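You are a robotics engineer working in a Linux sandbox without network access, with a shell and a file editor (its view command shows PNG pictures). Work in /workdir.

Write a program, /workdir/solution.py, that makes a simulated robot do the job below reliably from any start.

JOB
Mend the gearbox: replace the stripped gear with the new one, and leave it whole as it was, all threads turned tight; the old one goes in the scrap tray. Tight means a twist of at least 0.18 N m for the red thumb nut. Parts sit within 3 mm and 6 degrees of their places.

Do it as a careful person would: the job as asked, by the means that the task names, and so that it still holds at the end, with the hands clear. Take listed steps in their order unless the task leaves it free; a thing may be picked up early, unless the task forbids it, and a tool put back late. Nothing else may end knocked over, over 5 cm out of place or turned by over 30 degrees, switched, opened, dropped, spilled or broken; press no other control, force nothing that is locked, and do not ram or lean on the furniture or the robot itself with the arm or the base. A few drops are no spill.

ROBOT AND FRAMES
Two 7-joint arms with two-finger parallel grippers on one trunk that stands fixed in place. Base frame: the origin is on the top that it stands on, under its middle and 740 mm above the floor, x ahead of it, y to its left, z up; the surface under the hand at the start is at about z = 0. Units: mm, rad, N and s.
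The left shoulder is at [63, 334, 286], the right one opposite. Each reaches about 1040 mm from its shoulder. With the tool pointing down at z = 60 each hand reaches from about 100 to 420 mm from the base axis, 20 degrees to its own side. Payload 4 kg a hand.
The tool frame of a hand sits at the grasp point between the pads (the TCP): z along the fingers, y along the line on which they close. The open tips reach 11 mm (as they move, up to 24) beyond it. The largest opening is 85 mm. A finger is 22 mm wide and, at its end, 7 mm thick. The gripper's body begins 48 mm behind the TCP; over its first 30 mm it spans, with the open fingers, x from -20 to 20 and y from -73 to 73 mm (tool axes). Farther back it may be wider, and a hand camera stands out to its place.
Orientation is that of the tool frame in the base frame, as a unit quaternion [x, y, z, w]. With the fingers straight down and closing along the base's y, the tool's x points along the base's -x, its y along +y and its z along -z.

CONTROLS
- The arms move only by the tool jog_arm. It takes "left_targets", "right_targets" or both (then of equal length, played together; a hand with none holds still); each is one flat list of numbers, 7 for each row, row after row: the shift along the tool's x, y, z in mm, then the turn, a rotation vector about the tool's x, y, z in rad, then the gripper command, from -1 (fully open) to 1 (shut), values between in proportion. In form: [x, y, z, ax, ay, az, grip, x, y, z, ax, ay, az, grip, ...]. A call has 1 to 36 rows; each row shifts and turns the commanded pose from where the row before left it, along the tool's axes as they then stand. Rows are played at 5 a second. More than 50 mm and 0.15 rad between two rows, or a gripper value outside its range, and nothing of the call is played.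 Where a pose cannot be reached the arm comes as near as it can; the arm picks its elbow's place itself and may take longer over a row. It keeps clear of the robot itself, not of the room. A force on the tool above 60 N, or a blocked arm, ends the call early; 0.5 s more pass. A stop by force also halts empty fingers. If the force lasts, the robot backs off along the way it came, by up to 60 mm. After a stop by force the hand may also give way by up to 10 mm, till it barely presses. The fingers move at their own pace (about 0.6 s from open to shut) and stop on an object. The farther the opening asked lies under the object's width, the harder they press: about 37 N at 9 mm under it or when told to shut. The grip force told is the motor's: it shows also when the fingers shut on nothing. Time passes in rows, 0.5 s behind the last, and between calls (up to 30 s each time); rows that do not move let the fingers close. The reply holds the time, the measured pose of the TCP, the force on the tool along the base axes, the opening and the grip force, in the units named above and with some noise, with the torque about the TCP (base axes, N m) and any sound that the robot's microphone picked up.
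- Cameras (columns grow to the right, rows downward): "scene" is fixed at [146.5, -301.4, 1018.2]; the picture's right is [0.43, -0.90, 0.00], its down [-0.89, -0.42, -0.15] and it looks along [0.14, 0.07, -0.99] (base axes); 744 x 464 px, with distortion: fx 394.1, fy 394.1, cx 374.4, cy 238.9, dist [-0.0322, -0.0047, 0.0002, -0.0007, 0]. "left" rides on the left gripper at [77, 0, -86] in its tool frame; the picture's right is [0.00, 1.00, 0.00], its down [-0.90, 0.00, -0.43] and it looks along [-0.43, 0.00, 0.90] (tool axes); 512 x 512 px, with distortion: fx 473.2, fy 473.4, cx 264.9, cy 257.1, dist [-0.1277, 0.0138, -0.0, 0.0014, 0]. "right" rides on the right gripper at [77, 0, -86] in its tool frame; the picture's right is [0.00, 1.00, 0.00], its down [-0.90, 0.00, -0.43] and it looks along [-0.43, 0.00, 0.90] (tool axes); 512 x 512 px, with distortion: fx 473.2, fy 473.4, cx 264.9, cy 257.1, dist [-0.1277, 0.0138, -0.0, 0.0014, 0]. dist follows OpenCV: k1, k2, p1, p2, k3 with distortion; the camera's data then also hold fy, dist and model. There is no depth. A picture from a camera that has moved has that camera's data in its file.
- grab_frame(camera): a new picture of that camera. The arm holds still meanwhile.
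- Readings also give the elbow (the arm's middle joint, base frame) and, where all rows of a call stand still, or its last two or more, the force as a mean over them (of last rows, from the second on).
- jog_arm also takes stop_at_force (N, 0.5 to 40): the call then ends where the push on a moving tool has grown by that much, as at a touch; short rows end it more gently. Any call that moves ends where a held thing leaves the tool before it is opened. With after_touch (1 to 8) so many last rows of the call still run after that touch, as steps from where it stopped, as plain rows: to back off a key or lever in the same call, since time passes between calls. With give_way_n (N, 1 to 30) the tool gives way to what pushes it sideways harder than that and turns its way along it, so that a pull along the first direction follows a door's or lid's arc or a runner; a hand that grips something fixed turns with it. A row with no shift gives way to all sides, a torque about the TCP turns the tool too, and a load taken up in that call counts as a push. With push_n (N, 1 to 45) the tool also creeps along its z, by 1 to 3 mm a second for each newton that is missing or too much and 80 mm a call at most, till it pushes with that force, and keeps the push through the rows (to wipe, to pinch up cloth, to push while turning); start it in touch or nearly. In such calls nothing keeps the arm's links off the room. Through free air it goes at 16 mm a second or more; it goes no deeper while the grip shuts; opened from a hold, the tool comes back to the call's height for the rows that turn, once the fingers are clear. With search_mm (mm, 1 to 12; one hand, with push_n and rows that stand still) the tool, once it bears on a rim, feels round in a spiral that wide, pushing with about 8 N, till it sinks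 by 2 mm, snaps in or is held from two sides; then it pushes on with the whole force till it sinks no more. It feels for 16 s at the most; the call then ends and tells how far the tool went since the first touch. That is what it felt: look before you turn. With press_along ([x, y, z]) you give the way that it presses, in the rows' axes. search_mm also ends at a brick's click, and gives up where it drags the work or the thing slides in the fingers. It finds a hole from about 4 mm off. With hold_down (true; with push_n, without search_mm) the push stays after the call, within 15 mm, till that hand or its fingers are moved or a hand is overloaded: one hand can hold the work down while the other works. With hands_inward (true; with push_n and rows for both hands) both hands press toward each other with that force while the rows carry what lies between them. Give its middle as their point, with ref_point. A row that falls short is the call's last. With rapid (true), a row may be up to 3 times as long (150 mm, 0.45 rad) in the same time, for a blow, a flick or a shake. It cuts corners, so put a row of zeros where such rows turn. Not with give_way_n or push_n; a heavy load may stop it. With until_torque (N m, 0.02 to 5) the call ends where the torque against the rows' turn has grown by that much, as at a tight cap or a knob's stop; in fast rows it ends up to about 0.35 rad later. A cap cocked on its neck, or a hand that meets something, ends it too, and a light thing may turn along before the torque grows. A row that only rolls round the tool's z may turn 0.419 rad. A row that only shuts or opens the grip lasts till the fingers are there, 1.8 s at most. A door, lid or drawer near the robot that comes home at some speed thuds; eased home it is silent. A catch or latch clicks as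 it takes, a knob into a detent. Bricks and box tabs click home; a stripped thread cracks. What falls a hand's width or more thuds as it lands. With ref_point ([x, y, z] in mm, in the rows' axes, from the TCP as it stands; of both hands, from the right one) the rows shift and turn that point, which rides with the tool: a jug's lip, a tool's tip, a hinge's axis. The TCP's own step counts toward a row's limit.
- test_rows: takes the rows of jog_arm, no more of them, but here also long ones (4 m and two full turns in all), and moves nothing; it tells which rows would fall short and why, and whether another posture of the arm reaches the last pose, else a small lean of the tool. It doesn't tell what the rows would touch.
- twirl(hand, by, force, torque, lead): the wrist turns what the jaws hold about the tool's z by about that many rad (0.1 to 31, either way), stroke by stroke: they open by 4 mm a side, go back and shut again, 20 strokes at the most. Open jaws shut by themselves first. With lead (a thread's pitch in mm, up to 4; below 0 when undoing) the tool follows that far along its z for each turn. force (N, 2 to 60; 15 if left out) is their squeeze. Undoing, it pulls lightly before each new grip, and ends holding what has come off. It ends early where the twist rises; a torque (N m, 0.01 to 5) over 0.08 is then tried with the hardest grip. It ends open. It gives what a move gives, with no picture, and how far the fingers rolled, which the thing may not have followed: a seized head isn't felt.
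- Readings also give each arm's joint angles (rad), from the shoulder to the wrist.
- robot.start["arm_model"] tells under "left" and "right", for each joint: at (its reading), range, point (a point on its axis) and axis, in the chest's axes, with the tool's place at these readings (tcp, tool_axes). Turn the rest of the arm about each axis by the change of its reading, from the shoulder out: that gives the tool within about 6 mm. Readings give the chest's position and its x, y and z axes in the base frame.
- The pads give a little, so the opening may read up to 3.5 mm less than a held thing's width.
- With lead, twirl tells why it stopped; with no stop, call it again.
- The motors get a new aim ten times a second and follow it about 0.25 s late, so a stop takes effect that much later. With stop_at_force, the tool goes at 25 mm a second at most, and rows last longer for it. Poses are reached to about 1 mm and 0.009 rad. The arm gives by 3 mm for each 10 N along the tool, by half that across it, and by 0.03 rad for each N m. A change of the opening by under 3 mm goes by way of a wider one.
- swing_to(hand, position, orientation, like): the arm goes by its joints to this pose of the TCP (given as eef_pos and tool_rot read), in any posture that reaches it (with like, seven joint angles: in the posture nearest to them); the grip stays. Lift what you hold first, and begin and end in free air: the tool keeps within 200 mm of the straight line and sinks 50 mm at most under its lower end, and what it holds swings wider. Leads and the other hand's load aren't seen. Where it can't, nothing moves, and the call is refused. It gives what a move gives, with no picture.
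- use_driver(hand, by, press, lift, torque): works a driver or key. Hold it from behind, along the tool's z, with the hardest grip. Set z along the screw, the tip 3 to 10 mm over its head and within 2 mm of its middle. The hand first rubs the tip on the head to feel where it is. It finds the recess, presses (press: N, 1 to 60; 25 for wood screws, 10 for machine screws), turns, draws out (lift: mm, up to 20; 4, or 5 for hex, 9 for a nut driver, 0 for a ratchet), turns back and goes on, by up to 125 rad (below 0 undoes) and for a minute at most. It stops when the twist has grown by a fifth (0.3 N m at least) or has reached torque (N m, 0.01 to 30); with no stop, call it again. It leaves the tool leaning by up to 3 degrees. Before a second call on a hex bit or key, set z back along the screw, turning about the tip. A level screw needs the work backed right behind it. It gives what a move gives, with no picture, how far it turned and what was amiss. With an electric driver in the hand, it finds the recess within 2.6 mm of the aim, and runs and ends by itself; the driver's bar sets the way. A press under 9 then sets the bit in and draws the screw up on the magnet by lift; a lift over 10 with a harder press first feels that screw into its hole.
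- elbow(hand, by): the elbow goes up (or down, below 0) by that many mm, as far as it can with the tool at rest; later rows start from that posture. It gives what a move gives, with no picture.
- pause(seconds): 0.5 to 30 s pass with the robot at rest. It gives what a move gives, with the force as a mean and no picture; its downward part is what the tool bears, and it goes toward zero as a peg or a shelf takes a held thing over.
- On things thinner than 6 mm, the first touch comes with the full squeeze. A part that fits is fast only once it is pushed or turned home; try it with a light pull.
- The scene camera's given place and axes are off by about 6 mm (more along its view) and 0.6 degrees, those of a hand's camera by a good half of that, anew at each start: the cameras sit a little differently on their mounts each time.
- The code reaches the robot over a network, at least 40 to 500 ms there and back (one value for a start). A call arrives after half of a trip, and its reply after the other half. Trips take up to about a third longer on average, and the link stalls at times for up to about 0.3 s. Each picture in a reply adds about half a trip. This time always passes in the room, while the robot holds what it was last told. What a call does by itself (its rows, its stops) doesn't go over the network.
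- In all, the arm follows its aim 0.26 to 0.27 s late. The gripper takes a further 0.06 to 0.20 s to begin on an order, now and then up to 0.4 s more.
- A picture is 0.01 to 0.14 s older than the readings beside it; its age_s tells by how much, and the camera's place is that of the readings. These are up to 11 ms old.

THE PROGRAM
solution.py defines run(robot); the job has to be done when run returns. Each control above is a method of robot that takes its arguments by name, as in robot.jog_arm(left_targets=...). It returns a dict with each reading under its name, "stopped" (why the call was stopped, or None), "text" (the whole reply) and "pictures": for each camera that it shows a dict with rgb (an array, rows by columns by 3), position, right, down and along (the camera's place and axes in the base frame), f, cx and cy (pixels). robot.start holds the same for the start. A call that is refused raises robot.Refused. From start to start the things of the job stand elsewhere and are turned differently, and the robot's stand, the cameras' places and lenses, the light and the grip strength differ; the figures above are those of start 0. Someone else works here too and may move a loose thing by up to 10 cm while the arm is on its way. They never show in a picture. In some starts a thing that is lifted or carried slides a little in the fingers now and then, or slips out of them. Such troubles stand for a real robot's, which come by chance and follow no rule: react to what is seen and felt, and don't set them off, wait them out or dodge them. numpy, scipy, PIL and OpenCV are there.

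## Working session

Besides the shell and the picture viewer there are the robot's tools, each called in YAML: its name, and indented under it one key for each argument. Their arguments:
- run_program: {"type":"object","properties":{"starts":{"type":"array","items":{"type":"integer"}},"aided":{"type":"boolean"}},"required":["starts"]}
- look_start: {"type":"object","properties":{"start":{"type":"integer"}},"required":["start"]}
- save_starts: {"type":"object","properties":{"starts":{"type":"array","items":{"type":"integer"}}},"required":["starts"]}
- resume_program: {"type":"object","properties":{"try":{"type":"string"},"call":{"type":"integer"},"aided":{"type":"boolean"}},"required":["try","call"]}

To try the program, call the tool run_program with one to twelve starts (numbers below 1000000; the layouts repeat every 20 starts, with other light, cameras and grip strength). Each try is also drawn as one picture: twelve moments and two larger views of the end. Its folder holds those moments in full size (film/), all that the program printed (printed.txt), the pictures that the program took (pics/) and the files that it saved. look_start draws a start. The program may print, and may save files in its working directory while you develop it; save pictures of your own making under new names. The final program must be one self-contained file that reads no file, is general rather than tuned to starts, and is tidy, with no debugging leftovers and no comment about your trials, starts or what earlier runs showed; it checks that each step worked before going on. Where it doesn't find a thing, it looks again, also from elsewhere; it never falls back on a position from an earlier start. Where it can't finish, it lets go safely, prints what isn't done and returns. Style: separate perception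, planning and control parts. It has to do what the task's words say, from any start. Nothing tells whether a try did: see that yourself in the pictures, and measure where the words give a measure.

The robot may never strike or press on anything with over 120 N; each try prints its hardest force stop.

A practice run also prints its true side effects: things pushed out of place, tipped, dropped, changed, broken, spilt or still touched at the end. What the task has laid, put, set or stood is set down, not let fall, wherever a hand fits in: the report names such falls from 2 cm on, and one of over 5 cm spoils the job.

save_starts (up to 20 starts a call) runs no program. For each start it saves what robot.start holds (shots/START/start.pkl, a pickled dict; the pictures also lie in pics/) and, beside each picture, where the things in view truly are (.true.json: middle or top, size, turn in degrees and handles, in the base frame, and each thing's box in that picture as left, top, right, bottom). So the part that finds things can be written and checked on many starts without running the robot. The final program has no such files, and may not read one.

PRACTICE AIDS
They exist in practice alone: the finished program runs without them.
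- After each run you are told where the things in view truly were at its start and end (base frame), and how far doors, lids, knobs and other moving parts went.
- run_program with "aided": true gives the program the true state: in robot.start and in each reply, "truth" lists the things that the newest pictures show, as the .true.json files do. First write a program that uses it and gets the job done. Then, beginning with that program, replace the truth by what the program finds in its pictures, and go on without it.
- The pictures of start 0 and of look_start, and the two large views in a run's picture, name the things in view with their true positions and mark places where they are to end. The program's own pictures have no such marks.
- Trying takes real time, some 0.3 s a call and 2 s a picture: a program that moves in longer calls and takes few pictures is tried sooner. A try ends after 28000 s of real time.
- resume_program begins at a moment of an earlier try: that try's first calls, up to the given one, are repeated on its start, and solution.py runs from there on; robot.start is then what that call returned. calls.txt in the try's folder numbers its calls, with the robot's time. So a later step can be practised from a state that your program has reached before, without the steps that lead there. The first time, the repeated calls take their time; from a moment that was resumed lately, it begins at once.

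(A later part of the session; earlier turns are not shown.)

```bash
cd /workdir; cat runs/011_start7/log.txt | tail -42 | cut -c1-220; tail -32 runs/011_start4/log.txt | cut -c1-220; ls -la runs/011_start7
```

```text
[ 0.14  0.26 -0.04  1.44  0.01  1.44 -0.01] [171.  319.9 691. ]
right pano 2.5 True [ 0.35  0.28 -0.29  1.44  0.08  1.43  2.43] [ 167.9 -294.1  689. ] [ 0.48 -0.59 -0.3 ]
right pano 1.5 True [ 0.9   0.27  0.45  1.46 -0.12  1.44  1.62] [ 136.6 -245.6  691.3] [ 0.18 -0.09 -0.4 ]
right pano 0.5 True [ 1.38  0.43  1.24  1.48 -0.4   1.52  0.92] [ 104.6 -157.7  665.1] [-0.42  0.51 -0.1 ]
right pano -0.5 True [ 1.45  0.59  1.56  1.48 -0.59  1.64  0.12] [101.8 -93.8 632. ] [-0.12  0.11  0.1 ]
right pano -1.5 True [ 1.43  0.79  1.83  1.48 -0.79  1.82 -0.68] [117.8 -30.8 577.3] [-0.22  0.31 -0.1 ]
right pano -2.5 True [ 1.35  0.98  2.05  1.47 -0.95  2.02 -1.51] [151.9  10.2 515.1] [-0.02  0.61 -0.3 ]
[ 0.62  0.26  0.07  1.45 -0.01  1.43  0.01] [ 151.5 -271.   692.4]
park True [-0.73  0.27  0.51  1.47 -0.14  1.44  0.14] [143.2 411.  688.8]
view [224.6   28.21 277.2   -1.12   0.  ] True 0.3 [ 1.21  0.23  0.09  1.69 -0.02  1.22 -2.23] [  97.  -242.   696.7] [-1.6  -2.11  1.2 ]
view [187.34  54.16 266.55  -0.22   0.25] True 0.2 [ 1.36  0.27 -0.1   1.7   0.29  1.21 -1.77] [  90.4 -222.6  688.1] [-1.54 -1.36  1.65]
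view [232.09  61.85 277.2    0.68   0.  ] True 0.2 [ 1.01  0.32 -0.19  1.57  0.06  1.26 -0.52] [ 134.2 -221.8  686.6] [-0.69 -1.15  1.6 ]
view [237.44 102.61 248.97   1.18  -0.25] True 0.2 [ 1.03  0.62 -0.28  1.22  0.13  1.57 -0.1 ] [ 190.7 -124.3  625.5] [-1.64 -1.61  1.53]
view [212.94  66.59 267.76   1.68   0.  ] True 0.1 [ 0.89  0.34 -0.43  1.6   0.15  1.23  0.34] [ 151.9 -227.4  683.4] [-1.84 -1.49  1.94]
view [239.73  32.48 256.59   2.58   0.25] True 0.2 [ 0.42  0.36 -0.66  1.7  -0.04  1.14  1.55] [ 193.4 -274.9  679.9] [-0.43 -1.18  1.41]
view [194.25  40.68 277.2    3.48   0.  ] True 0.2 [ 0.58  0.34 -0.85  1.67  0.26  1.25  2.  ] [ 175.9 -263.8  682.6] [-1.15 -1.98  1.6 ]
view [241.57 -51.09 145.6    2.88   0.  ] True 0.2 [ 0.51  0.35 -0.6   2.1   0.28  0.76  1.59] [ 184.2 -267.   681.8] [-1.57 -1.51  1.8 ]
view [204.55 -69.44 145.6    1.18   0.  ] True 0.3 [ 0.85  0.23 -0.24  2.21  0.08  0.7   0.03] [ 127.5 -262.3  694.4] [-1.15 -0.86  1.2 ]
view [188.89 -35.37 145.6   -0.32   0.  ] True 0.3 [ 1.19  0.27  0.04  2.15 -0.02  0.72 -1.45] [ 103.3 -231.5  693.3] [-1.39 -1.23  1.3 ]
view [273.57 132.91 145.6    2.88   0.  ] True 0.3 [ 0.73  0.73 -0.7   1.51  0.5   1.09  1.35] [ 273.5 -144.7  601.1] [-1.87 -1.01  1.9 ]
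view [236.55 114.56 145.6    1.18   0.  ] True 0.2 [ 1.01  0.57 -0.27  1.65  0.17  0.94 -0.16] [ 183.7 -138.8  636. ] [-2.25 -1.56  1.8 ]
view [220.89 148.63 145.6   -0.32   0.  ] True 0.2 [ 1.32  0.61  0.13  1.55 -0.09  0.98 -1.49] [123.6 -97.9 630. ] [-2.19 -0.83  2.4 ]
view [209.57 132.91 145.6    2.88   0.  ] True 0.3 [ 0.83  0.69 -0.7   1.6   0.49  1.03  1.21] [ 243.9 -141.4  612.1] [-1.57 -1.11  1.7 ]
view [172.55 114.56 145.6    1.18   0.  ] True 0.3 [ 1.14  0.54 -0.27  1.71  0.17  0.91 -0.29] [ 154.  -138.2  648.5] [-2.15 -0.76  2.1 ]
view [156.89 148.63 145.6   -0.32   0.  ] True 0.2 [ 1.45  0.58  0.13  1.61 -0.09  0.96 -1.62] [  93.3 -105.2  638.4] [-2.19 -1.43  2.5 ]
drift [-2.19 -1.53  2.5 ] -0.010616954059800565
drift [-2.29 -1.43  2.6 ] -0.026730118179562556
new gear [ 70. 178.  10.] 
 lean 0.00 YYYYnnYYY
 lean 0.15 YYYYYYYYY
 lean -0.15 YYYnnnnYY
 lean 0.30 nYYYYYYYY
 lean -0.30 YYYnnnnnY
every row is in reach
scrap tray [ 230. -230.   18.] 
 lean 0.00 ---------
 lean 0.15 ---------
 lean -0.15 ----Y----
 lean 0.30 YY-----YY
 lean -0.30 ---YYY---
every row is in reach
real 109.24657940864563
view [ 240.97 -290.66  266.55   -2.73    0.25] True 0.3 [ 1.03  0.93 -0.5   0.62  0.15  1.61  1.4 ] [238.6  41.3 538.4] [ 0.43 -0.24 -0.65]
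skip [ 209.36 -323.27  277.2    -1.83    0.  ]
skip [ 229.08 -359.33  248.97   -1.33   -0.25]
skip [ 227.62 -315.8   267.76   -0.83    0.  ]
no [ 185.88 -304.04  256.59    0.07    0.25] left hand would fall short: row 4 (row 4: the arm would meet the other arm; short by 4.0 mm and 0.209 rad; no clear posture reaches the last pose from here; it does with the t
view [ 227.44 -283.85  277.2     0.97    0.  ] True 0.2 [ 1.38  0.87  0.26  0.61 -0.2   1.67 -2.2 ] [127.   16.6 554. ] [ 0.16 -0.25 -0.3 ]
skip [ 189.36 -403.94  145.6     0.37    0.  ]
skip [ 208.44 -367.29  145.6    -1.33    0.  ]
skip [ 241.18 -385.57  145.6    -2.83    0.  ]
view [ 221.36 -219.94  145.6     0.37    0.  ] True 0.2 [ 1.37  0.76  0.16  1.26 -0.12  1.12 -1.56] [122.1  46.1 590.6] [ 0.14 -0.26 -0.8 ]
view [ 240.44 -183.29  145.6    -1.33    0.  ] True 0.2 [ 1.08  0.72 -0.27  1.38  0.21  1.07 -0.06] [198.3  86.4 605.3] [-0.24 -0.21 -0.2 ]
view [ 273.18 -201.57  145.6    -2.83    0.  ] True 0.2 [ 0.88  0.85 -0.63  1.25  0.5   1.2   1.31] [264.9  94.1 568.9] [ 0.42 -0.13 -0.3 ]
view [ 157.36 -219.94  145.6     0.37    0.  ] True 0.2 [ 1.48  0.73  0.15  1.32 -0.12  1.1  -1.68] [ 95.2  48.6 599.4] [ 0.84 -0.36 -0.2 ]
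view [ 176.44 -183.29  145.6    -1.33    0.  ] True 0.2 [ 1.18  0.68 -0.29  1.45  0.21  1.04 -0.18] [167.5  86.5 610.9] [ 0.46 -0.71 -0.3 ]
view [ 209.18 -201.57  145.6    -2.83    0.  ] True 0.2 [ 0.95  0.81 -0.66  1.34  0.51  1.15  1.17] [240.9  88.9 578.7] [ 0.42 -0.23 -1.1 ]
drift [ 0.32 -0.33 -0.9 ] -0.008584727557678917
drift [ 0.02 -0.23  0.3 ] -0.026678091986074293
new gear [235.  22.  10.] 
 lean 0.00 YYYYYYYYY
 lean 0.15 YYYYYYYYY
 lean -0.15 YYYYYYYYY
 lean 0.30 YYYYYYYYY
 lean -0.30 YYYYYYYYY
every row is in reach
scrap tray [ 230. -580.   18.] 
 lean 0.00 ---------
 lean 0.15 ---------
 lean -0.15 ---------
 lean 0.30 ---------
 lean -0.30 ---------
every row is in reach
real 86.42893099784851
total 10164
drwxr-xr-x  4 agent agent    4096 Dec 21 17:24 .
drwxr-xr-x 26 agent agent    4096 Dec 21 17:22 ..
-rw-r--r--  1 agent agent    2723 Jan  1  1970 calls.txt
drwxr-xr-x  2 agent agent    4096 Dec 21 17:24 film
-rw-r--r--  1 agent agent 1358315 Jan  1  1970 film.png
-rw-r--r--  1 agent agent    4104 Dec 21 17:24 log.txt
drwxr-xr-x  2 agent agent    4096 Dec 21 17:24 pics
-rw-r--r--  1 agent agent 8999487 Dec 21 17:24 pics.pkl
-rw-r--r--  1 agent agent       0 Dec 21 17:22 printed.txt
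-rw-r--r--  1 agent agent   16193 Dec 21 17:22 solution.py
```

View /workdir/runs/011_start7/film.png

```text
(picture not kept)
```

run_program:
  starts: [0,1,9,10,11,13,16,6,5,8]
  aided: true

```text
start 0: the program ran to its end; ended at 152 s after 132 calls; force stops 0; side effects: none; picture: runs/012_start0/film.png
truly, at the start (base frame, mm): new gear middle [122.0, -245.0, 10.0], turned -51.0 degrees; green gear middle [264.0, -172.0, 42.0], turned -45.0 degrees; orange output gear middle [291.0, -199.0, 64.0], turned -45.0 degrees; long sleeve middle [238.0, -146.0, 54.0], turned -45.0 degrees; clear gearbox cover middle [260.0, -168.0, 82.0], turned -45.0 degrees; red thumb nut middle [172.0, -125.0, 81.0], turned -45.0 degrees; red thumb nut middle [217.0, -80.0, 81.0], turned -45.0 degrees; red thumb nut middle [325.0, -233.0, 81.0], turned -45.0 degrees; stripped gear middle [239.0, -144.0, 31.0], turned -45.0 degrees; scrap tray top [467.0, -353.0, 4.0], turned -45.0 degrees; leaflet middle [603.0, 1.0, 133.0], turned -40.0 degrees; scrap tray middle [467.0, -353.0, 18.0], turned -45.0 degrees; small stock bin middle [732.0, -520.0, 35.0], turned -45.0 degrees
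truly, at the end (base frame, mm): new gear middle [122.0, -245.0, 10.0], turned -51.0 degrees; green gear middle [264.0, -172.0, 42.0], turned -45.0 degrees; orange output gear middle [291.0, -199.0, 64.0], turned -45.0 degrees; long sleeve middle [238.0, -146.0, 54.0], turned -45.0 degrees; short sleeve middle [264.0, -172.0, 59.0], turned -45.0 degrees; clear gearbox cover middle [260.0, -168.0, 82.0], turned -45.0 degrees; red thumb nut middle [172.0, -125.0, 81.0], turned -45.0 degrees; red thumb nut middle [217.0, -80.0, 81.0], turned -45.0 degrees; red thumb nut middle [325.0, -233.0, 81.0], turned -45.0 degrees; stripped gear middle [239.0, -144.0, 31.0], turned -45.0 degrees; scrap tray top [467.0, -353.0, 4.0], turned -45.0 degrees; scrap tray middle [467.0, -353.0, 18.0], turned -45.0 degrees; leaflet middle [603.0, 1.0, 133.0], turned -40.0 degrees

start 1: the program ran to its end; ended at 113 s after 119 calls; force stops 0; side effects: none; picture: runs/012_start1/film.png
truly, at the start (base frame, mm): new gear middle [233.0, 85.0, 10.0], turned -177.0 degrees; green gear middle [215.0, -258.0, 42.0], turned -90.0 degrees; orange output gear middle [215.0, -296.0, 64.0], turned -90.0 degrees; long sleeve middle [215.0, -221.0, 54.0], turned -90.0 degrees; short sleeve middle [215.0, -258.0, 59.0], turned -90.0 degrees; clear gearbox cover middle [215.0, -252.0, 82.0], turned -90.0 degrees; red thumb nut middle [183.0, -160.0, 81.0], turned -90.0 degrees; red thumb nut middle [247.0, -160.0, 81.0], turned -90.0 degrees; red thumb nut middle [215.0, -344.0, 81.0], turned -90.0 degrees; stripped gear middle [217.0, -221.0, 31.0], turned -90.0 degrees; scrap tray top [230.0, -530.0, 4.0], turned -90.0 degrees; leaflet middle [584.0, -142.0, 133.0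], turned -71.0 degrees; scrap tray middle [230.0, -530.0, 18.0], turned -90.0 degrees; small stock bin middle [300.0, -835.0, 35.0], turned -90.0 degrees
truly, at the end (base frame, mm): new gear middle [233.0, 85.0, 10.0], turned -177.0 degrees; green gear middle [215.0, -258.0, 42.0], turned -90.0 degrees; orange output gear middle [215.0, -296.0, 64.0], turned -90.0 degrees; long sleeve middle [215.0, -221.0, 54.0], turned -90.0 degrees; short sleeve middle [215.0, -258.0, 59.0], turned -90.0 degrees; clear gearbox cover middle [215.0, -252.0, 82.0], turned -90.0 degrees; red thumb nut middle [183.0, -160.0, 81.0], turned -90.0 degrees; red thumb nut middle [247.0, -160.0, 81.0], turned -90.0 degrees; red thumb nut middle [215.0, -344.0, 81.0], turned -90.0 degrees; stripped gear middle [217.0, -221.0, 31.0], turned -90.0 degrees; scrap tray top [230.0, -530.0, 4.0], turned -90.0 degrees; small stock bin middle [300.0, -835.0, 35.0], turned -90.0 degrees; leaflet middle [584.0, -142.0, 133.0], turned -71.0 degrees; scrap tray middle [230.0, -530.0, 18.0], turned -90.0 degrees

start 9: the program ran to its end; ended at 138 s after 140 calls; force stops 0; side effects: none; picture: runs/012_start9/film.png
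truly, at the start (base frame, mm): new gear middle [237.0, 310.0, 10.0], turned 72.0 degrees; green gear middle [215.0, 42.0, 42.0], turned -90.0 degrees; orange output gear middle [215.0, 4.0, 64.0], turned -90.0 degrees; long sleeve middle [215.0, 79.0, 54.0], turned -90.0 degrees; short sleeve middle [215.0, 42.0, 59.0], turned -90.0 degrees; clear gearbox cover middle [215.0, 48.0, 82.0], turned -90.0 degrees; red thumb nut middle [183.0, 140.0, 81.0], turned -90.0 degrees; red thumb nut middle [247.0, 140.0, 81.0], turned -90.0 degrees; red thumb nut middle [215.0, -44.0, 81.0], turned -90.0 degrees; stripped gear middle [217.0, 79.0, 31.0], turned -90.0 degrees; scrap tray top [148.0, -116.0, 4.0], turned 172.0 degrees; leaflet middle [464.0, 127.0, 133.0], turned -85.0 degrees; small stock bin middle [300.0, 635.0, 35.0], turned -90.0 degrees; scrap tray middle [148.0, -116.0, 18.0], turned 172.0 degrees
truly, at the end (base frame, mm): new gear middle [237.0, 310.0, 10.0], turned 72.0 degrees; green gear middle [215.0, 42.0, 42.0], turned -90.0 degrees; orange output gear middle [215.0, 4.0, 64.0], turned -90.0 degrees; long sleeve middle [215.0, 79.0, 54.0], turned -90.0 degrees; short sleeve middle [215.0, 42.0, 59.0], turned -90.0 degrees; clear gearbox cover middle [215.0, 48.0, 82.0], turned -90.0 degrees; red thumb nut middle [183.0, 140.0, 81.0], turned -90.0 degrees; red thumb nut middle [247.0, 140.0, 81.0], turned -90.0 degrees; red thumb nut middle [215.0, -44.0, 81.0], turned -90.0 degrees; stripped gear middle [217.0, 79.0, 31.0], turned -90.0 degrees; scrap tray top [148.0, -116.0, 4.0], turned 172.0 degrees; scrap tray middle [148.0, -116.0, 18.0], turned 172.0 degrees; leaflet middle [464.0, 127.0, 133.0], turned -85.0 degrees; small stock bin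 middle [300.0, 635.0, 35.0], turned -90.0 degrees

start 10: the program ran to its end; ended at 108 s after 134 calls; force stops 0; side effects: none; picture: runs/012_start10/film.png
truly, at the start (base frame, mm): new gear middle [50.0, 137.0, 10.0], turned 31.0 degrees; green gear middle [165.0, 92.0, 42.0], turned -90.0 degrees; orange output gear middle [165.0, 54.0, 64.0], turned -90.0 degrees; long sleeve middle [165.0, 129.0, 54.0], turned -90.0 degrees; short sleeve middle [165.0, 92.0, 59.0], turned -90.0 degrees; clear gearbox cover middle [165.0, 98.0, 82.0], turned -90.0 degrees; red thumb nut middle [133.0, 190.0, 81.0], turned -90.0 degrees; red thumb nut middle [197.0, 190.0, 81.0], turned -90.0 degrees; red thumb nut middle [165.0, 6.0, 81.0], turned -90.0 degrees; stripped gear middle [167.0, 129.0, 31.0], turned -90.0 degrees; scrap tray top [180.0, -180.0, 4.0], turned -90.0 degrees; leaflet middle [407.0, 218.0, 133.0], turned -84.0 degrees; scrap tray middle [180.0, -180.0, 18.0], turned -90.0 degrees; small stock bin middle [250.0, 685.0, 35.0], turned -90.0 degrees
truly, at the end (base frame, mm): new gear middle [50.0, 137.0, 10.0], turned 31.0 degrees; green gear middle [165.0, 92.0, 42.0], turned -90.0 degrees; orange output gear middle [165.0, 54.0, 64.0], turned -90.0 degrees; long sleeve middle [165.0, 129.0, 54.0], turned -90.0 degrees; short sleeve middle [165.0, 92.0, 59.0], turned -90.0 degrees; clear gearbox cover middle [165.0, 98.0, 82.0], turned -90.0 degrees; red thumb nut middle [133.0, 190.0, 81.0], turned -90.0 degrees; red thumb nut middle [197.0, 190.0, 81.0], turned -90.0 degrees; red thumb nut middle [165.0, 6.0, 81.0], turned -90.0 degrees; stripped gear middle [167.0, 129.0, 31.0], turned -90.0 degrees; scrap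 tray top [180.0, -180.0, 4.0], turned -90.0 degrees; leaflet middle [407.0, 218.0, 133.0], turned -84.0 degrees; small stock bin middle [250.0, 685.0, 35.0], turned -90.0 degrees; scrap tray middle [180.0, -180.0, 18.0], turned -90.0 degrees

start 11: the program ran to its end; ended at 126 s after 127 calls; force stops 0; side effects: none; picture: runs/012_start11/film.png
truly, at the start (base frame, mm): green gear middle [264.0, -172.0, 42.0], turned -45.0 degrees; orange output gear middle [291.0, -199.0, 64.0], turned -45.0 degrees; long sleeve middle [238.0, -146.0, 54.0], turned -45.0 degrees; short sleeve middle [264.0, -172.0, 59.0], turned -45.0 degrees; clear gearbox cover middle [260.0, -168.0, 82.0], turned -45.0 degrees; red thumb nut middle [172.0, -125.0, 81.0], turned -45.0 degrees; red thumb nut middle [217.0, -80.0, 81.0], turned -45.0 degrees; red thumb nut middle [325.0, -233.0, 81.0], turned -45.0 degrees; stripped gear middle [239.0, -144.0, 31.0], turned -45.0 degrees; scrap tray top [467.0, -353.0, 4.0], turned -45.0 degrees; leaflet middle [513.0, -70.0, 133.0], turned -31.0 degrees; scrap tray middle [467.0, -353.0, 18.0], turned -45.0 degrees
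truly, at the end (base frame, mm): new gear middle [212.0, -322.0, 10.0], turned -20.0 degrees; green gear middle [264.0, -172.0, 42.0], turned -45.0 degrees; orange output gear middle [291.0, -199.0, 64.0], turned -45.0 degrees; long sleeve middle [238.0, -146.0, 54.0], turned -45.0 degrees; short sleeve middle [264.0, -172.0, 59.0], turned -45.0 degrees; clear gearbox cover middle [260.0, -168.0, 82.0], turned -45.0 degrees; red thumb nut middle [172.0, -125.0, 81.0], turned -45.0 degrees; red thumb nut middle [217.0, -80.0, 81.0], turned -45.0 degrees; red thumb nut middle [325.0, -233.0, 81.0], turned -45.0 degrees; stripped gear middle [239.0, -144.0, 31.0], turned -45.0 degrees; scrap tray top [467.0, -353.0, 4.0], turned -45.0 degrees; leaflet middle [513.0, -70.0, 133.0], turned -31.0 degrees; scrap tray middle [467.0, -353.0, 18.0], turned -45.0 degrees

start 13: the program ran to its end; ended at 107 s after 142 calls; force stops 0; side effects: none; picture: runs/012_start13/film.png
truly, at the start (base frame, mm): new gear middle [163.0, 407.0, 10.0], turned 110.0 degrees; green gear middle [215.0, 142.0, 42.0], turned -90.0 degrees; orange output gear middle [215.0, 104.0, 64.0], turned -90.0 degrees; long sleeve middle [215.0, 179.0, 54.0], turned -90.0 degrees; clear gearbox cover middle [215.0, 148.0, 82.0], turned -90.0 degrees; red thumb nut middle [183.0, 240.0, 81.0], turned -90.0 degrees; red thumb nut middle [215.0, 56.0, 81.0], turned -90.0 degrees; stripped gear middle [217.0, 179.0, 31.0], turned -90.0 degrees; scrap tray top [221.0, -37.0, 4.0], turned 82.0 degrees; leaflet middle [492.0, 232.0, 133.0], turned -99.0 degrees; small stock bin middle [300.0, 735.0, 35.0], turned -90.0 degrees; scrap tray middle [221.0, -37.0, 18.0], turned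 82.0 degrees
truly, at the end (base frame, mm): new gear middle [163.0, 407.0, 10.0], turned 110.0 degrees; green gear middle [215.0, 142.0, 42.0], turned -90.0 degrees; orange output gear middle [215.0, 104.0, 64.0], turned -90.0 degrees; long sleeve middle [215.0, 179.0, 54.0], turned -90.0 degrees; clear gearbox cover middle [215.0, 148.0, 82.0], turned -90.0 degrees; red thumb nut middle [183.0, 240.0, 81.0], turned -90.0 degrees; red thumb nut middle [247.0, 240.0, 81.0], turned -90.0 degrees; red thumb nut middle [215.0, 56.0, 81.0], turned -90.0 degrees; stripped gear middle [217.0, 179.0, 31.0], turned -90.0 degrees; scrap tray top [221.0, -37.0, 4.0], turned 82.0 degrees; small stock bin middle [300.0, 735.0, 35.0], turned -90.0 degrees; scrap tray middle [221.0, -37.0, 18.0], turned 82.0 degrees; leaflet middle [492.0, 232.0, 133.0], turned -99.0 degrees

start 16: the program ran to its end; ended at 136 s after 172 calls; force stops 0; side effects: none; picture: runs/012_start16/film.png
truly, at the start (base frame, mm): new gear middle [418.0, 166.0, 10.0], turned 135.0 degrees; green gear middle [253.0, 161.0, 42.0], turned -135.0 degrees; orange output gear middle [225.0, 134.0, 64.0], turned -135.0 degrees; long sleeve middle [278.0, 186.0, 54.0], turned -135.0 degrees; short sleeve middle [253.0, 161.0, 59.0], turned -135.0 degrees; clear gearbox cover middle [257.0, 165.0, 82.0], turned -135.0 degrees; red thumb nut middle [299.0, 252.0, 81.0], turned -135.0 degrees; red thumb nut middle [344.0, 207.0, 81.0], turned -135.0 degrees; red thumb nut middle [192.0, 100.0, 81.0], turned -135.0 degrees; stripped gear middle [280.0, 185.0, 31.0], turned -135.0 degrees; scrap tray top [161.0, 4.0, 4.0], turned 35.0 degrees; leaflet middle [488.0, -18.0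, 133.0], turned -125.0 degrees; scrap tray middle [161.0, 4.0, 18.0], turned 35.0 degrees
truly, at the end (base frame, mm): green gear middle [253.0, 161.0, 42.0], turned -135.0 degrees; orange output gear middle [225.0, 134.0, 64.0], turned -135.0 degrees; long sleeve middle [278.0, 186.0, 54.0], turned -135.0 degrees; short sleeve middle [253.0, 161.0, 59.0], turned -135.0 degrees; clear gearbox cover middle [257.0, 165.0, 82.0], turned -135.0 degrees; red thumb nut middle [299.0, 252.0, 81.0], turned -135.0 degrees; red thumb nut middle [344.0, 207.0, 81.0], turned -135.0 degrees; red thumb nut middle [192.0, 100.0, 81.0], turned -135.0 degrees; stripped gear middle [280.0, 185.0, 31.0], turned -135.0 degrees; scrap tray top [161.0, 4.0, 4.0], turned 35.0 degrees; scrap tray middle [161.0, 4.0, 18.0], turned 35.0 degrees; leaflet middle [488.0, -18.0, 133.0], turned -125.0 degrees

start 6: the program ran to its end; ended at 131 s after 141 calls; force stops 0; side effects: none; picture: runs/012_start6/film.png
truly, at the start (base frame, mm): new gear middle [313.0, -72.0, 10.0], turned 116.0 degrees; green gear middle [228.0, -136.0, 42.0], turned -45.0 degrees; orange output gear middle [255.0, -163.0, 64.0], turned -45.0 degrees; long sleeve middle [203.0, -111.0, 54.0], turned -45.0 degrees; short sleeve middle [228.0, -136.0, 59.0], turned -45.0 degrees; clear gearbox cover middle [224.0, -132.0, 82.0], turned -45.0 degrees; red thumb nut middle [136.0, -90.0, 81.0], turned -45.0 degrees; red thumb nut middle [182.0, -45.0, 81.0], turned -45.0 degrees; red thumb nut middle [289.0, -197.0, 81.0], turned -45.0 degrees; stripped gear middle [204.0, -109.0, 31.0], turned -45.0 degrees; scrap tray top [431.0, -318.0, 4.0], turned -45.0 degrees; leaflet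 middle [521.0, -6.0, 133.0], turned -35.0 degrees; scrap tray middle [431.0, -318.0, 18.0], turned -45.0 degrees
truly, at the end (base frame, mm): new gear middle [313.0, -72.0, 10.0], turned 116.0 degrees; green gear middle [228.0, -136.0, 42.0], turned -45.0 degrees; orange output gear middle [255.0, -163.0, 64.0], turned -45.0 degrees; long sleeve middle [203.0, -111.0, 54.0], turned -45.0 degrees; short sleeve middle [228.0, -136.0, 59.0], turned -45.0 degrees; clear gearbox cover middle [224.0, -132.0, 82.0], turned -45.0 degrees; red thumb nut middle [136.0, -90.0, 81.0], turned -45.0 degrees; red thumb nut middle [182.0, -45.0, 81.0], turned -45.0 degrees; red thumb nut middle [289.0, -197.0, 81.0], turned -45.0 degrees; stripped gear middle [204.0, -109.0, 31.0], turned -45.0 degrees; scrap tray top [431.0, -318.0, 4.0], turned -45.0 degrees; leaflet middle [521.0, -6.0, 133.0], turned -35.0 degrees; scrap tray middle [431.0, -318.0, 18.0], turned -45.0 degrees

start 5: the program ran to its end; ended at 103 s after 119 calls; force stops 0; side effects: none; picture: runs/012_start5/film.png
truly, at the start (base frame, mm): new gear middle [391.0, -249.0, 10.0], turned 150.0 degrees; green gear middle [215.0, -258.0, 42.0], turned -90.0 degrees; orange output gear middle [215.0, -296.0, 64.0], turned -90.0 degrees; long sleeve middle [215.0, -221.0, 54.0], turned -90.0 degrees; short sleeve middle [215.0, -258.0, 59.0], turned -90.0 degrees; clear gearbox cover middle [215.0, -252.0, 82.0], turned -90.0 degrees; red thumb nut middle [183.0, -160.0, 81.0], turned -90.0 degrees; red thumb nut middle [247.0, -160.0, 81.0], turned -90.0 degrees; red thumb nut middle [215.0, -344.0, 81.0], turned -90.0 degrees; stripped gear middle [217.0, -221.0, 31.0],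 turned -90.0 degrees; leaflet middle [604.0, -253.0, 133.0], turned -76.0 degrees; small stock bin middle [300.0, -835.0, 35.0], turned -90.0 degrees
truly, at the end (base frame, mm): new gear middle [391.0, -249.0, 10.0], turned 150.0 degrees; green gear middle [215.0, -258.0, 42.0], turned -90.0 degrees; orange output gear middle [215.0, -296.0, 64.0], turned -90.0 degrees; long sleeve middle [215.0, -221.0, 54.0], turned -90.0 degrees; short sleeve middle [215.0, -258.0, 59.0], turned -90.0 degrees; clear gearbox cover middle [215.0, -252.0, 82.0], turned -90.0 degrees; red thumb nut middle [183.0, -160.0, 81.0], turned -90.0 degrees; red thumb nut middle [247.0, -160.0, 81.0], turned -90.0 degrees; red thumb nut middle [215.0, -344.0, 81.0], turned -90.0 degrees; stripped gear middle [217.0, -221.0, 31.0], turned -90.0 degrees; scrap tray top [230.0, -530.0, 4.0], turned -90.0 degrees; small stock bin middle [300.0, -835.0, 35.0], turned -90.0 degrees; scrap tray middle [230.0, -530.0, 18.0], turned -90.0 degrees; leaflet middle [604.0, -253.0, 133.0], turned -76.0 degrees

start 8: the program ran to its end; ended at 94 s after 107 calls; force stops 0; side effects: none; picture: runs/012_start8/film.png
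truly, at the start (base frame, mm): new gear middle [292.0, -6.0, 10.0], turned -172.0 degrees; green gear middle [215.0, -308.0, 42.0], turned -90.0 degrees; orange output gear middle [215.0, -346.0, 64.0], turned -90.0 degrees; long sleeve middle [215.0, -271.0, 54.0], turned -90.0 degrees; short sleeve middle [215.0, -308.0, 59.0], turned -90.0 degrees; clear gearbox cover middle [215.0, -302.0, 82.0], turned -90.0 degrees; red thumb nut middle [183.0, -210.0, 81.0], turned -90.0 degrees; red thumb nut middle [247.0, -210.0, 81.0], turned -90.0 degrees; red thumb nut middle [215.0, -394.0, 81.0], turned -90.0 degrees; stripped gear middle [217.0, -271.0, 31.0], turned -90.0 degrees; scrap tray top [230.0, -580.0, 4.0], turned -90.0 degrees; leaflet middle [541.0, -283.0, 133.0], turned -89.0 degrees; scrap tray middle [230.0, -580.0, 18.0], turned -90.0 degrees
truly, at the end (base frame, mm): new gear middle [292.0, -6.0, 10.0], turned -172.0 degrees; green gear middle [215.0, -308.0, 42.0], turned -90.0 degrees; orange output gear middle [215.0, -346.0, 64.0], turned -90.0 degrees; long sleeve middle [215.0, -271.0, 54.0], turned -90.0 degrees; short sleeve middle [215.0, -308.0, 59.0], turned -90.0 degrees; clear gearbox cover middle [215.0, -302.0, 82.0], turned -90.0 degrees; red thumb nut middle [183.0, -210.0, 81.0], turned -90.0 degrees; red thumb nut middle [247.0, -210.0, 81.0], turned -90.0 degrees; red thumb nut middle [215.0, -394.0, 81.0], turned -90.0 degrees; stripped gear middle [217.0, -271.0, 31.0], turned -90.0 degrees; scrap tray top [230.0, -580.0, 4.0], turned -90.0 degrees; small stock bin middle [300.0, -885.0, 35.0], turned -90.0 degrees; leaflet middle [541.0, -283.0, 133.0], turned -89.0 degrees; scrap tray middle [230.0, -580.0, 18.0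], turned -90.0 degrees
```

```bash
cd /workdir; mkdir -p data/survey; for d in runs/011_* runs/012_*; do n=${d##*start}; cp $d/pics.pkl data/survey/$n.pkl; cp $d/log.txt data/survey/$n.txt; grep -h "^real" $d/log.txt | tr '\n' ' '; grep -c "False" $d/log.txt; done; cat > dev/load.py <<'E'
import pickle, cv2, numpy as np
def load(n):
    d=pickle.load(open(f'/workdir/data/survey/{n}.pkl','rb'))
    for p in d['pics']: p['pic']['rgb']=cv2.imdecode(p['pic']['rgb'],1)
    d['start']=pickle.load(open(f'/workdir/shots/{n}/start.pkl','rb'))
    return d
ALL=[0,1,4,5,6,7,8,9,10,11,13,16]
def sheet(imgs,cols,scale,out):
    imgs=[cv2.resize(i,None,fx=scale,fy=scale,interpolation=cv2.INTER_AREA if scale<1 else cv2.INTER_CUBIC) for i in imgs]
    h=max(i.shape[0] for i in imgs); w=max(i.shape[1] for i in imgs); rows=-(-len(imgs)//cols)
    S=np.zeros((rows*h,cols*w,3),np.uint8)
    for k,i in enumerate(imgs):
        if i.ndim==2: i=np.dstack([i]*3)
        S[k//cols*h:k//cols*h+i.shape[0],k%cols*w:k%cols*w+i.shape[1]]=i
    cv2.imwrite(out,S[...,::-1])
E
cd dev; python3 -c "
from load import *
d=load(10); print([p['tag'] for p in d['pics']]); sheet([p['pic']['rgb'] for p in d['pics'] if p['cam']!='scene'],7,0.5,'a.png')"; grep -h -A6 -E "^(new gear|scrap tray)" ../data/survey/10.txt
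```

```text
real 86.42893099784851 0
real 109.24657940864563 0
real 136.06258177757263 0
real 105.30972814559937 0
real 111.68152689933777 0
real 110.94035959243774 0
real 123.29745483398438 0
real 118.61361384391785 0
real 97.0899806022644 0
real 120.2188777923584 0
real 85.56053233146667 0
real 128.63702178001404 0
['pano', 'pano', 'pano', 'pano', 'pano', 'pano', 'pano', 'pano', 'pano', 'pano', 'pano', 'pano', 'scene', 'calib', 'calib', 'calib', 'calib', 'calib', 'calib', 'calib', 'calib', 'calib', 'calib', 'calib', 'calib', 'calib', 'calib', 'calib', 'calib']
new gear [ 50. 137.  10.] 
 lean 0.00 YYYYYYYYY
 lean 0.15 YYYYYYYYY
 lean -0.15 YYYYYYYnn
 lean 0.30 YYYYYYYYY
 lean -0.30 YYYYYnnnn
right hand would fall short: row 3, 4, 5, 6, 7 (row 3: the arm would meet the other arm; short by 5.0 mm and 0.209 rad; another posture of the arm reaches the last pose)
scrap tray [ 180. -180.   18.] 
 lean 0.00 ---------
 lean 0.15 ---------
 lean -0.15 ---------
 lean 0.30 YY-----YY
 lean -0.30 ---YYY---
every row is in reach
```

View /workdir/dev/a.png

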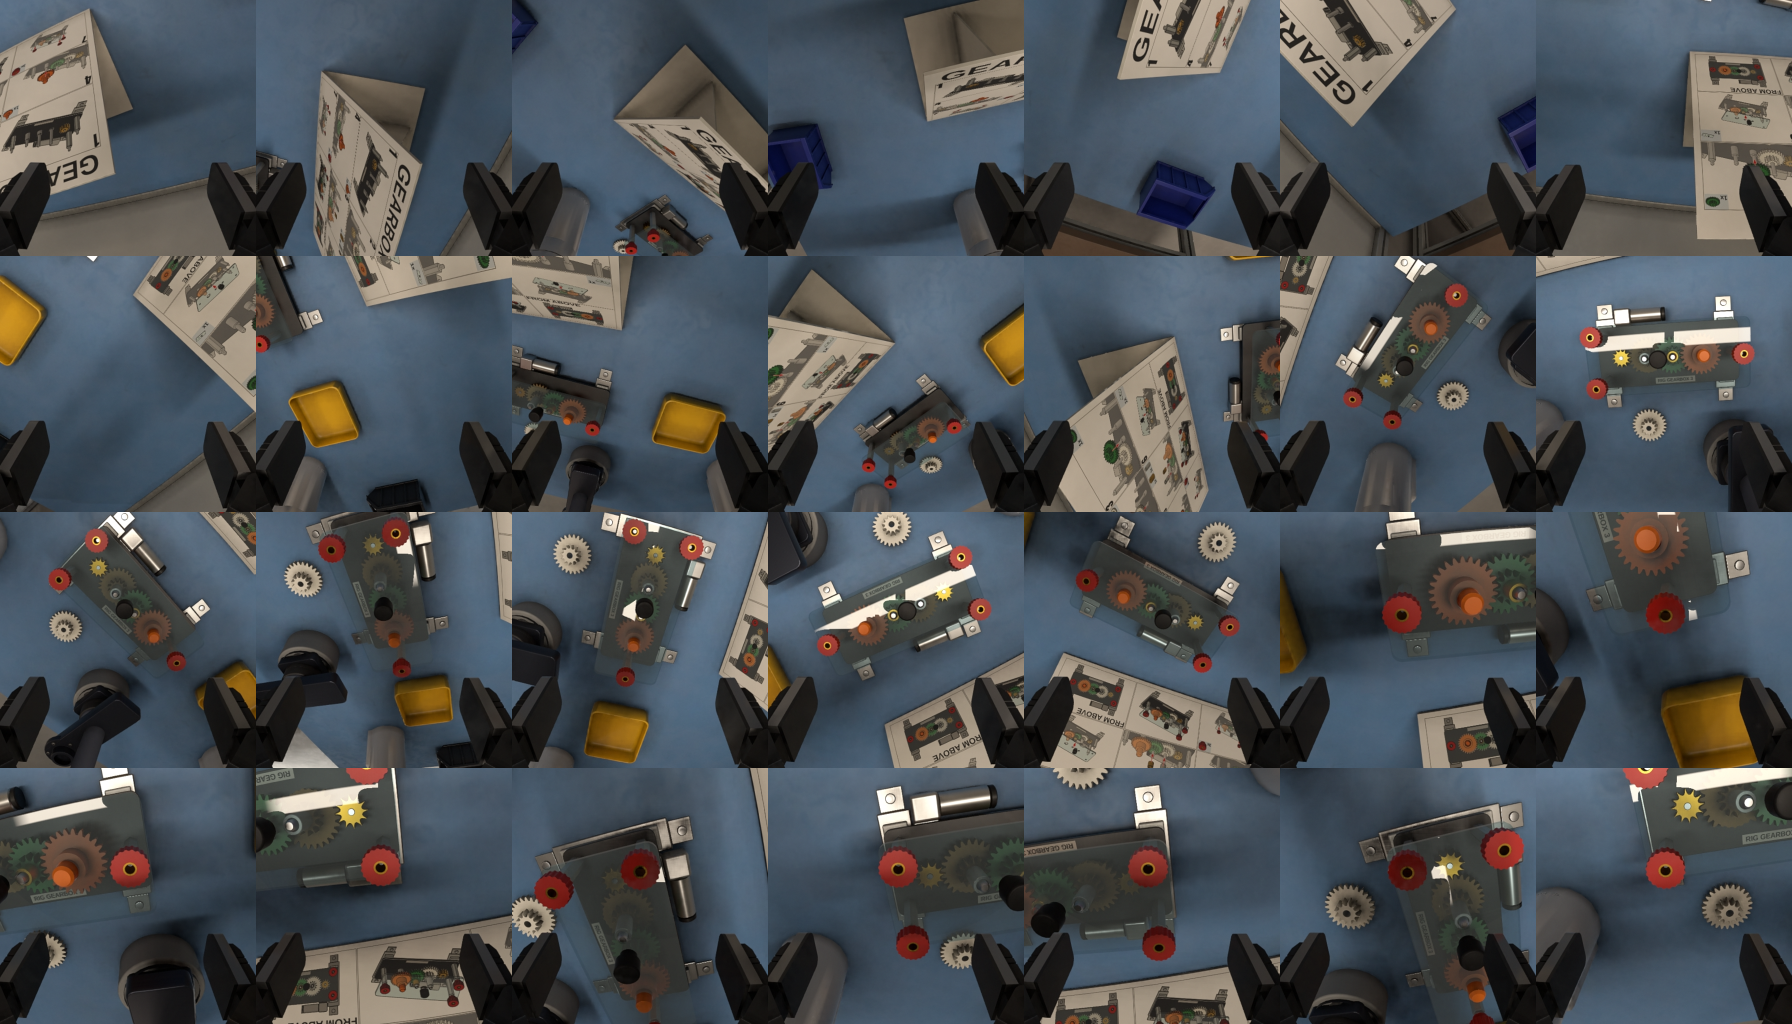

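```bash
cd /workdir/dev; cat > colours.py <<'E'
from load import *
np.set_printoptions(precision=2,suppress=True,linewidth=200)
def proj(p,P):
    d=np.atleast_2d(P)-p['position']; c=d@np.array([p['right'],p['down'],p['along']]).T
    K=np.array([[p['f'],0,p['cx']],[0,p['fy'],p['cy']],[0,0,1]])
    return cv2.projectPoints(c,np.zeros(3),np.zeros(3),K,np.array(p['dist'],float))[0][:,0],c[:,2]
for n in ALL:
    d=load(n); s=''
    for cam in ('left','right','scene'):
        out=[]
        for q in d['pics']:
            if q['cam']!=cam: continue
            im=cv2.blur(q['pic']['rgb'],(5,5)).astype(float)+1
            a=np.log(im[...,0]/im[...,1]); b=np.log(im[...,2]/im[...,1])
            m=(a<-.1)&(a>-.6)&(b>.1)&(b<.55)&(im[...,1]>30)
            if m.mean()>.1: out.append([np.median(a[m]),np.median(b[m]),np.median(im[...,1][m])])
        out=np.array(out); s+=' | %s a %.2f±%.2f b %.2f±%.2f G %3.0f-%3.0f'%(cam[0],out[:,0].mean(),out[:,0].std(),out[:,1].mean(),out[:,1].std(),out[:,2].min(),out[:,2].max())
    print(n,s)
E
python3 colours.py; python3 -c "
from load import *
ims=[]
for n in ALL:
    d=load(n); c=[p['pic']['rgb'] for p in d['pics'] if p['tag']=='calib']; ims+=[c[0],c[-2]]
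sheet(ims,6,0.6,'a.png')"
```

```text
0  | l a -0.22±0.01 b 0.14±0.00 G  77- 95 | r a -0.17±0.02 b 0.12±0.03 G  76-104 | s a -0.17±0.00 b 0.14±0.00 G  70- 70
1  | l a -0.19±0.01 b 0.16±0.00 G  64-107 | r a -0.19±0.01 b 0.16±0.01 G  84-100 | s a -0.19±0.00 b 0.16±0.00 G  89- 89
4  | l a -0.16±0.01 b 0.12±0.00 G  89-112 | r a -0.22±0.01 b 0.18±0.01 G  90-109 | s a -0.17±0.00 b 0.15±0.00 G 113-113
5  | l a -0.18±0.01 b 0.18±0.00 G  68-106 | r a -0.21±0.01 b 0.20±0.01 G  99-104 | s a -0.20±0.00 b 0.17±0.00 G  87- 87
6  | l a -0.20±0.01 b 0.18±0.00 G  80-105 | r a -0.14±0.01 b 0.13±0.01 G  97-127 | s a -0.19±0.00 b 0.18±0.00 G  93- 93
7  | l a -0.23±0.01 b 0.22±0.00 G  86-108 | r a -0.23±0.02 b 0.24±0.02 G  70- 96 | s a -0.23±0.00 b 0.24±0.00 G  98- 98
8  | l a -0.25±0.01 b 0.22±0.00 G  73- 90 | r a -0.19±0.01 b 0.18±0.01 G  75-100 | s a -0.18±0.00 b 0.17±0.00 G  86- 86
9  | l a -0.18±0.01 b 0.13±0.00 G 101-119 | r a -0.16±0.01 b 0.12±0.01 G  83-110 | s a -0.21±0.00 b 0.15±0.00 G  97- 97
10  | l a -0.20±0.00 b 0.17±0.00 G  77- 87 | r a -0.20±0.01 b 0.16±0.00 G  72- 99 | s a -0.16±0.00 b 0.13±0.00 G  82- 82
11  | l a -0.18±0.01 b 0.19±0.01 G  69- 93 | r a -0.19±0.01 b 0.19±0.00 G  96-101 | s a -0.22±0.00 b 0.19±0.00 G  78- 78
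13  | l a -0.23±0.00 b 0.18±0.00 G 100-130 | r a -0.19±0.01 b 0.15±0.00 G  79-126 | s a -0.19±0.00 b 0.16±0.00 G  97- 97
16  | l a -0.19±0.00 b 0.19±0.00 G  84- 96 | r a -0.18±0.01 b 0.17±0.00 G  59- 85 | s a -0.14±0.00 b 0.16±0.00 G  78- 78
```

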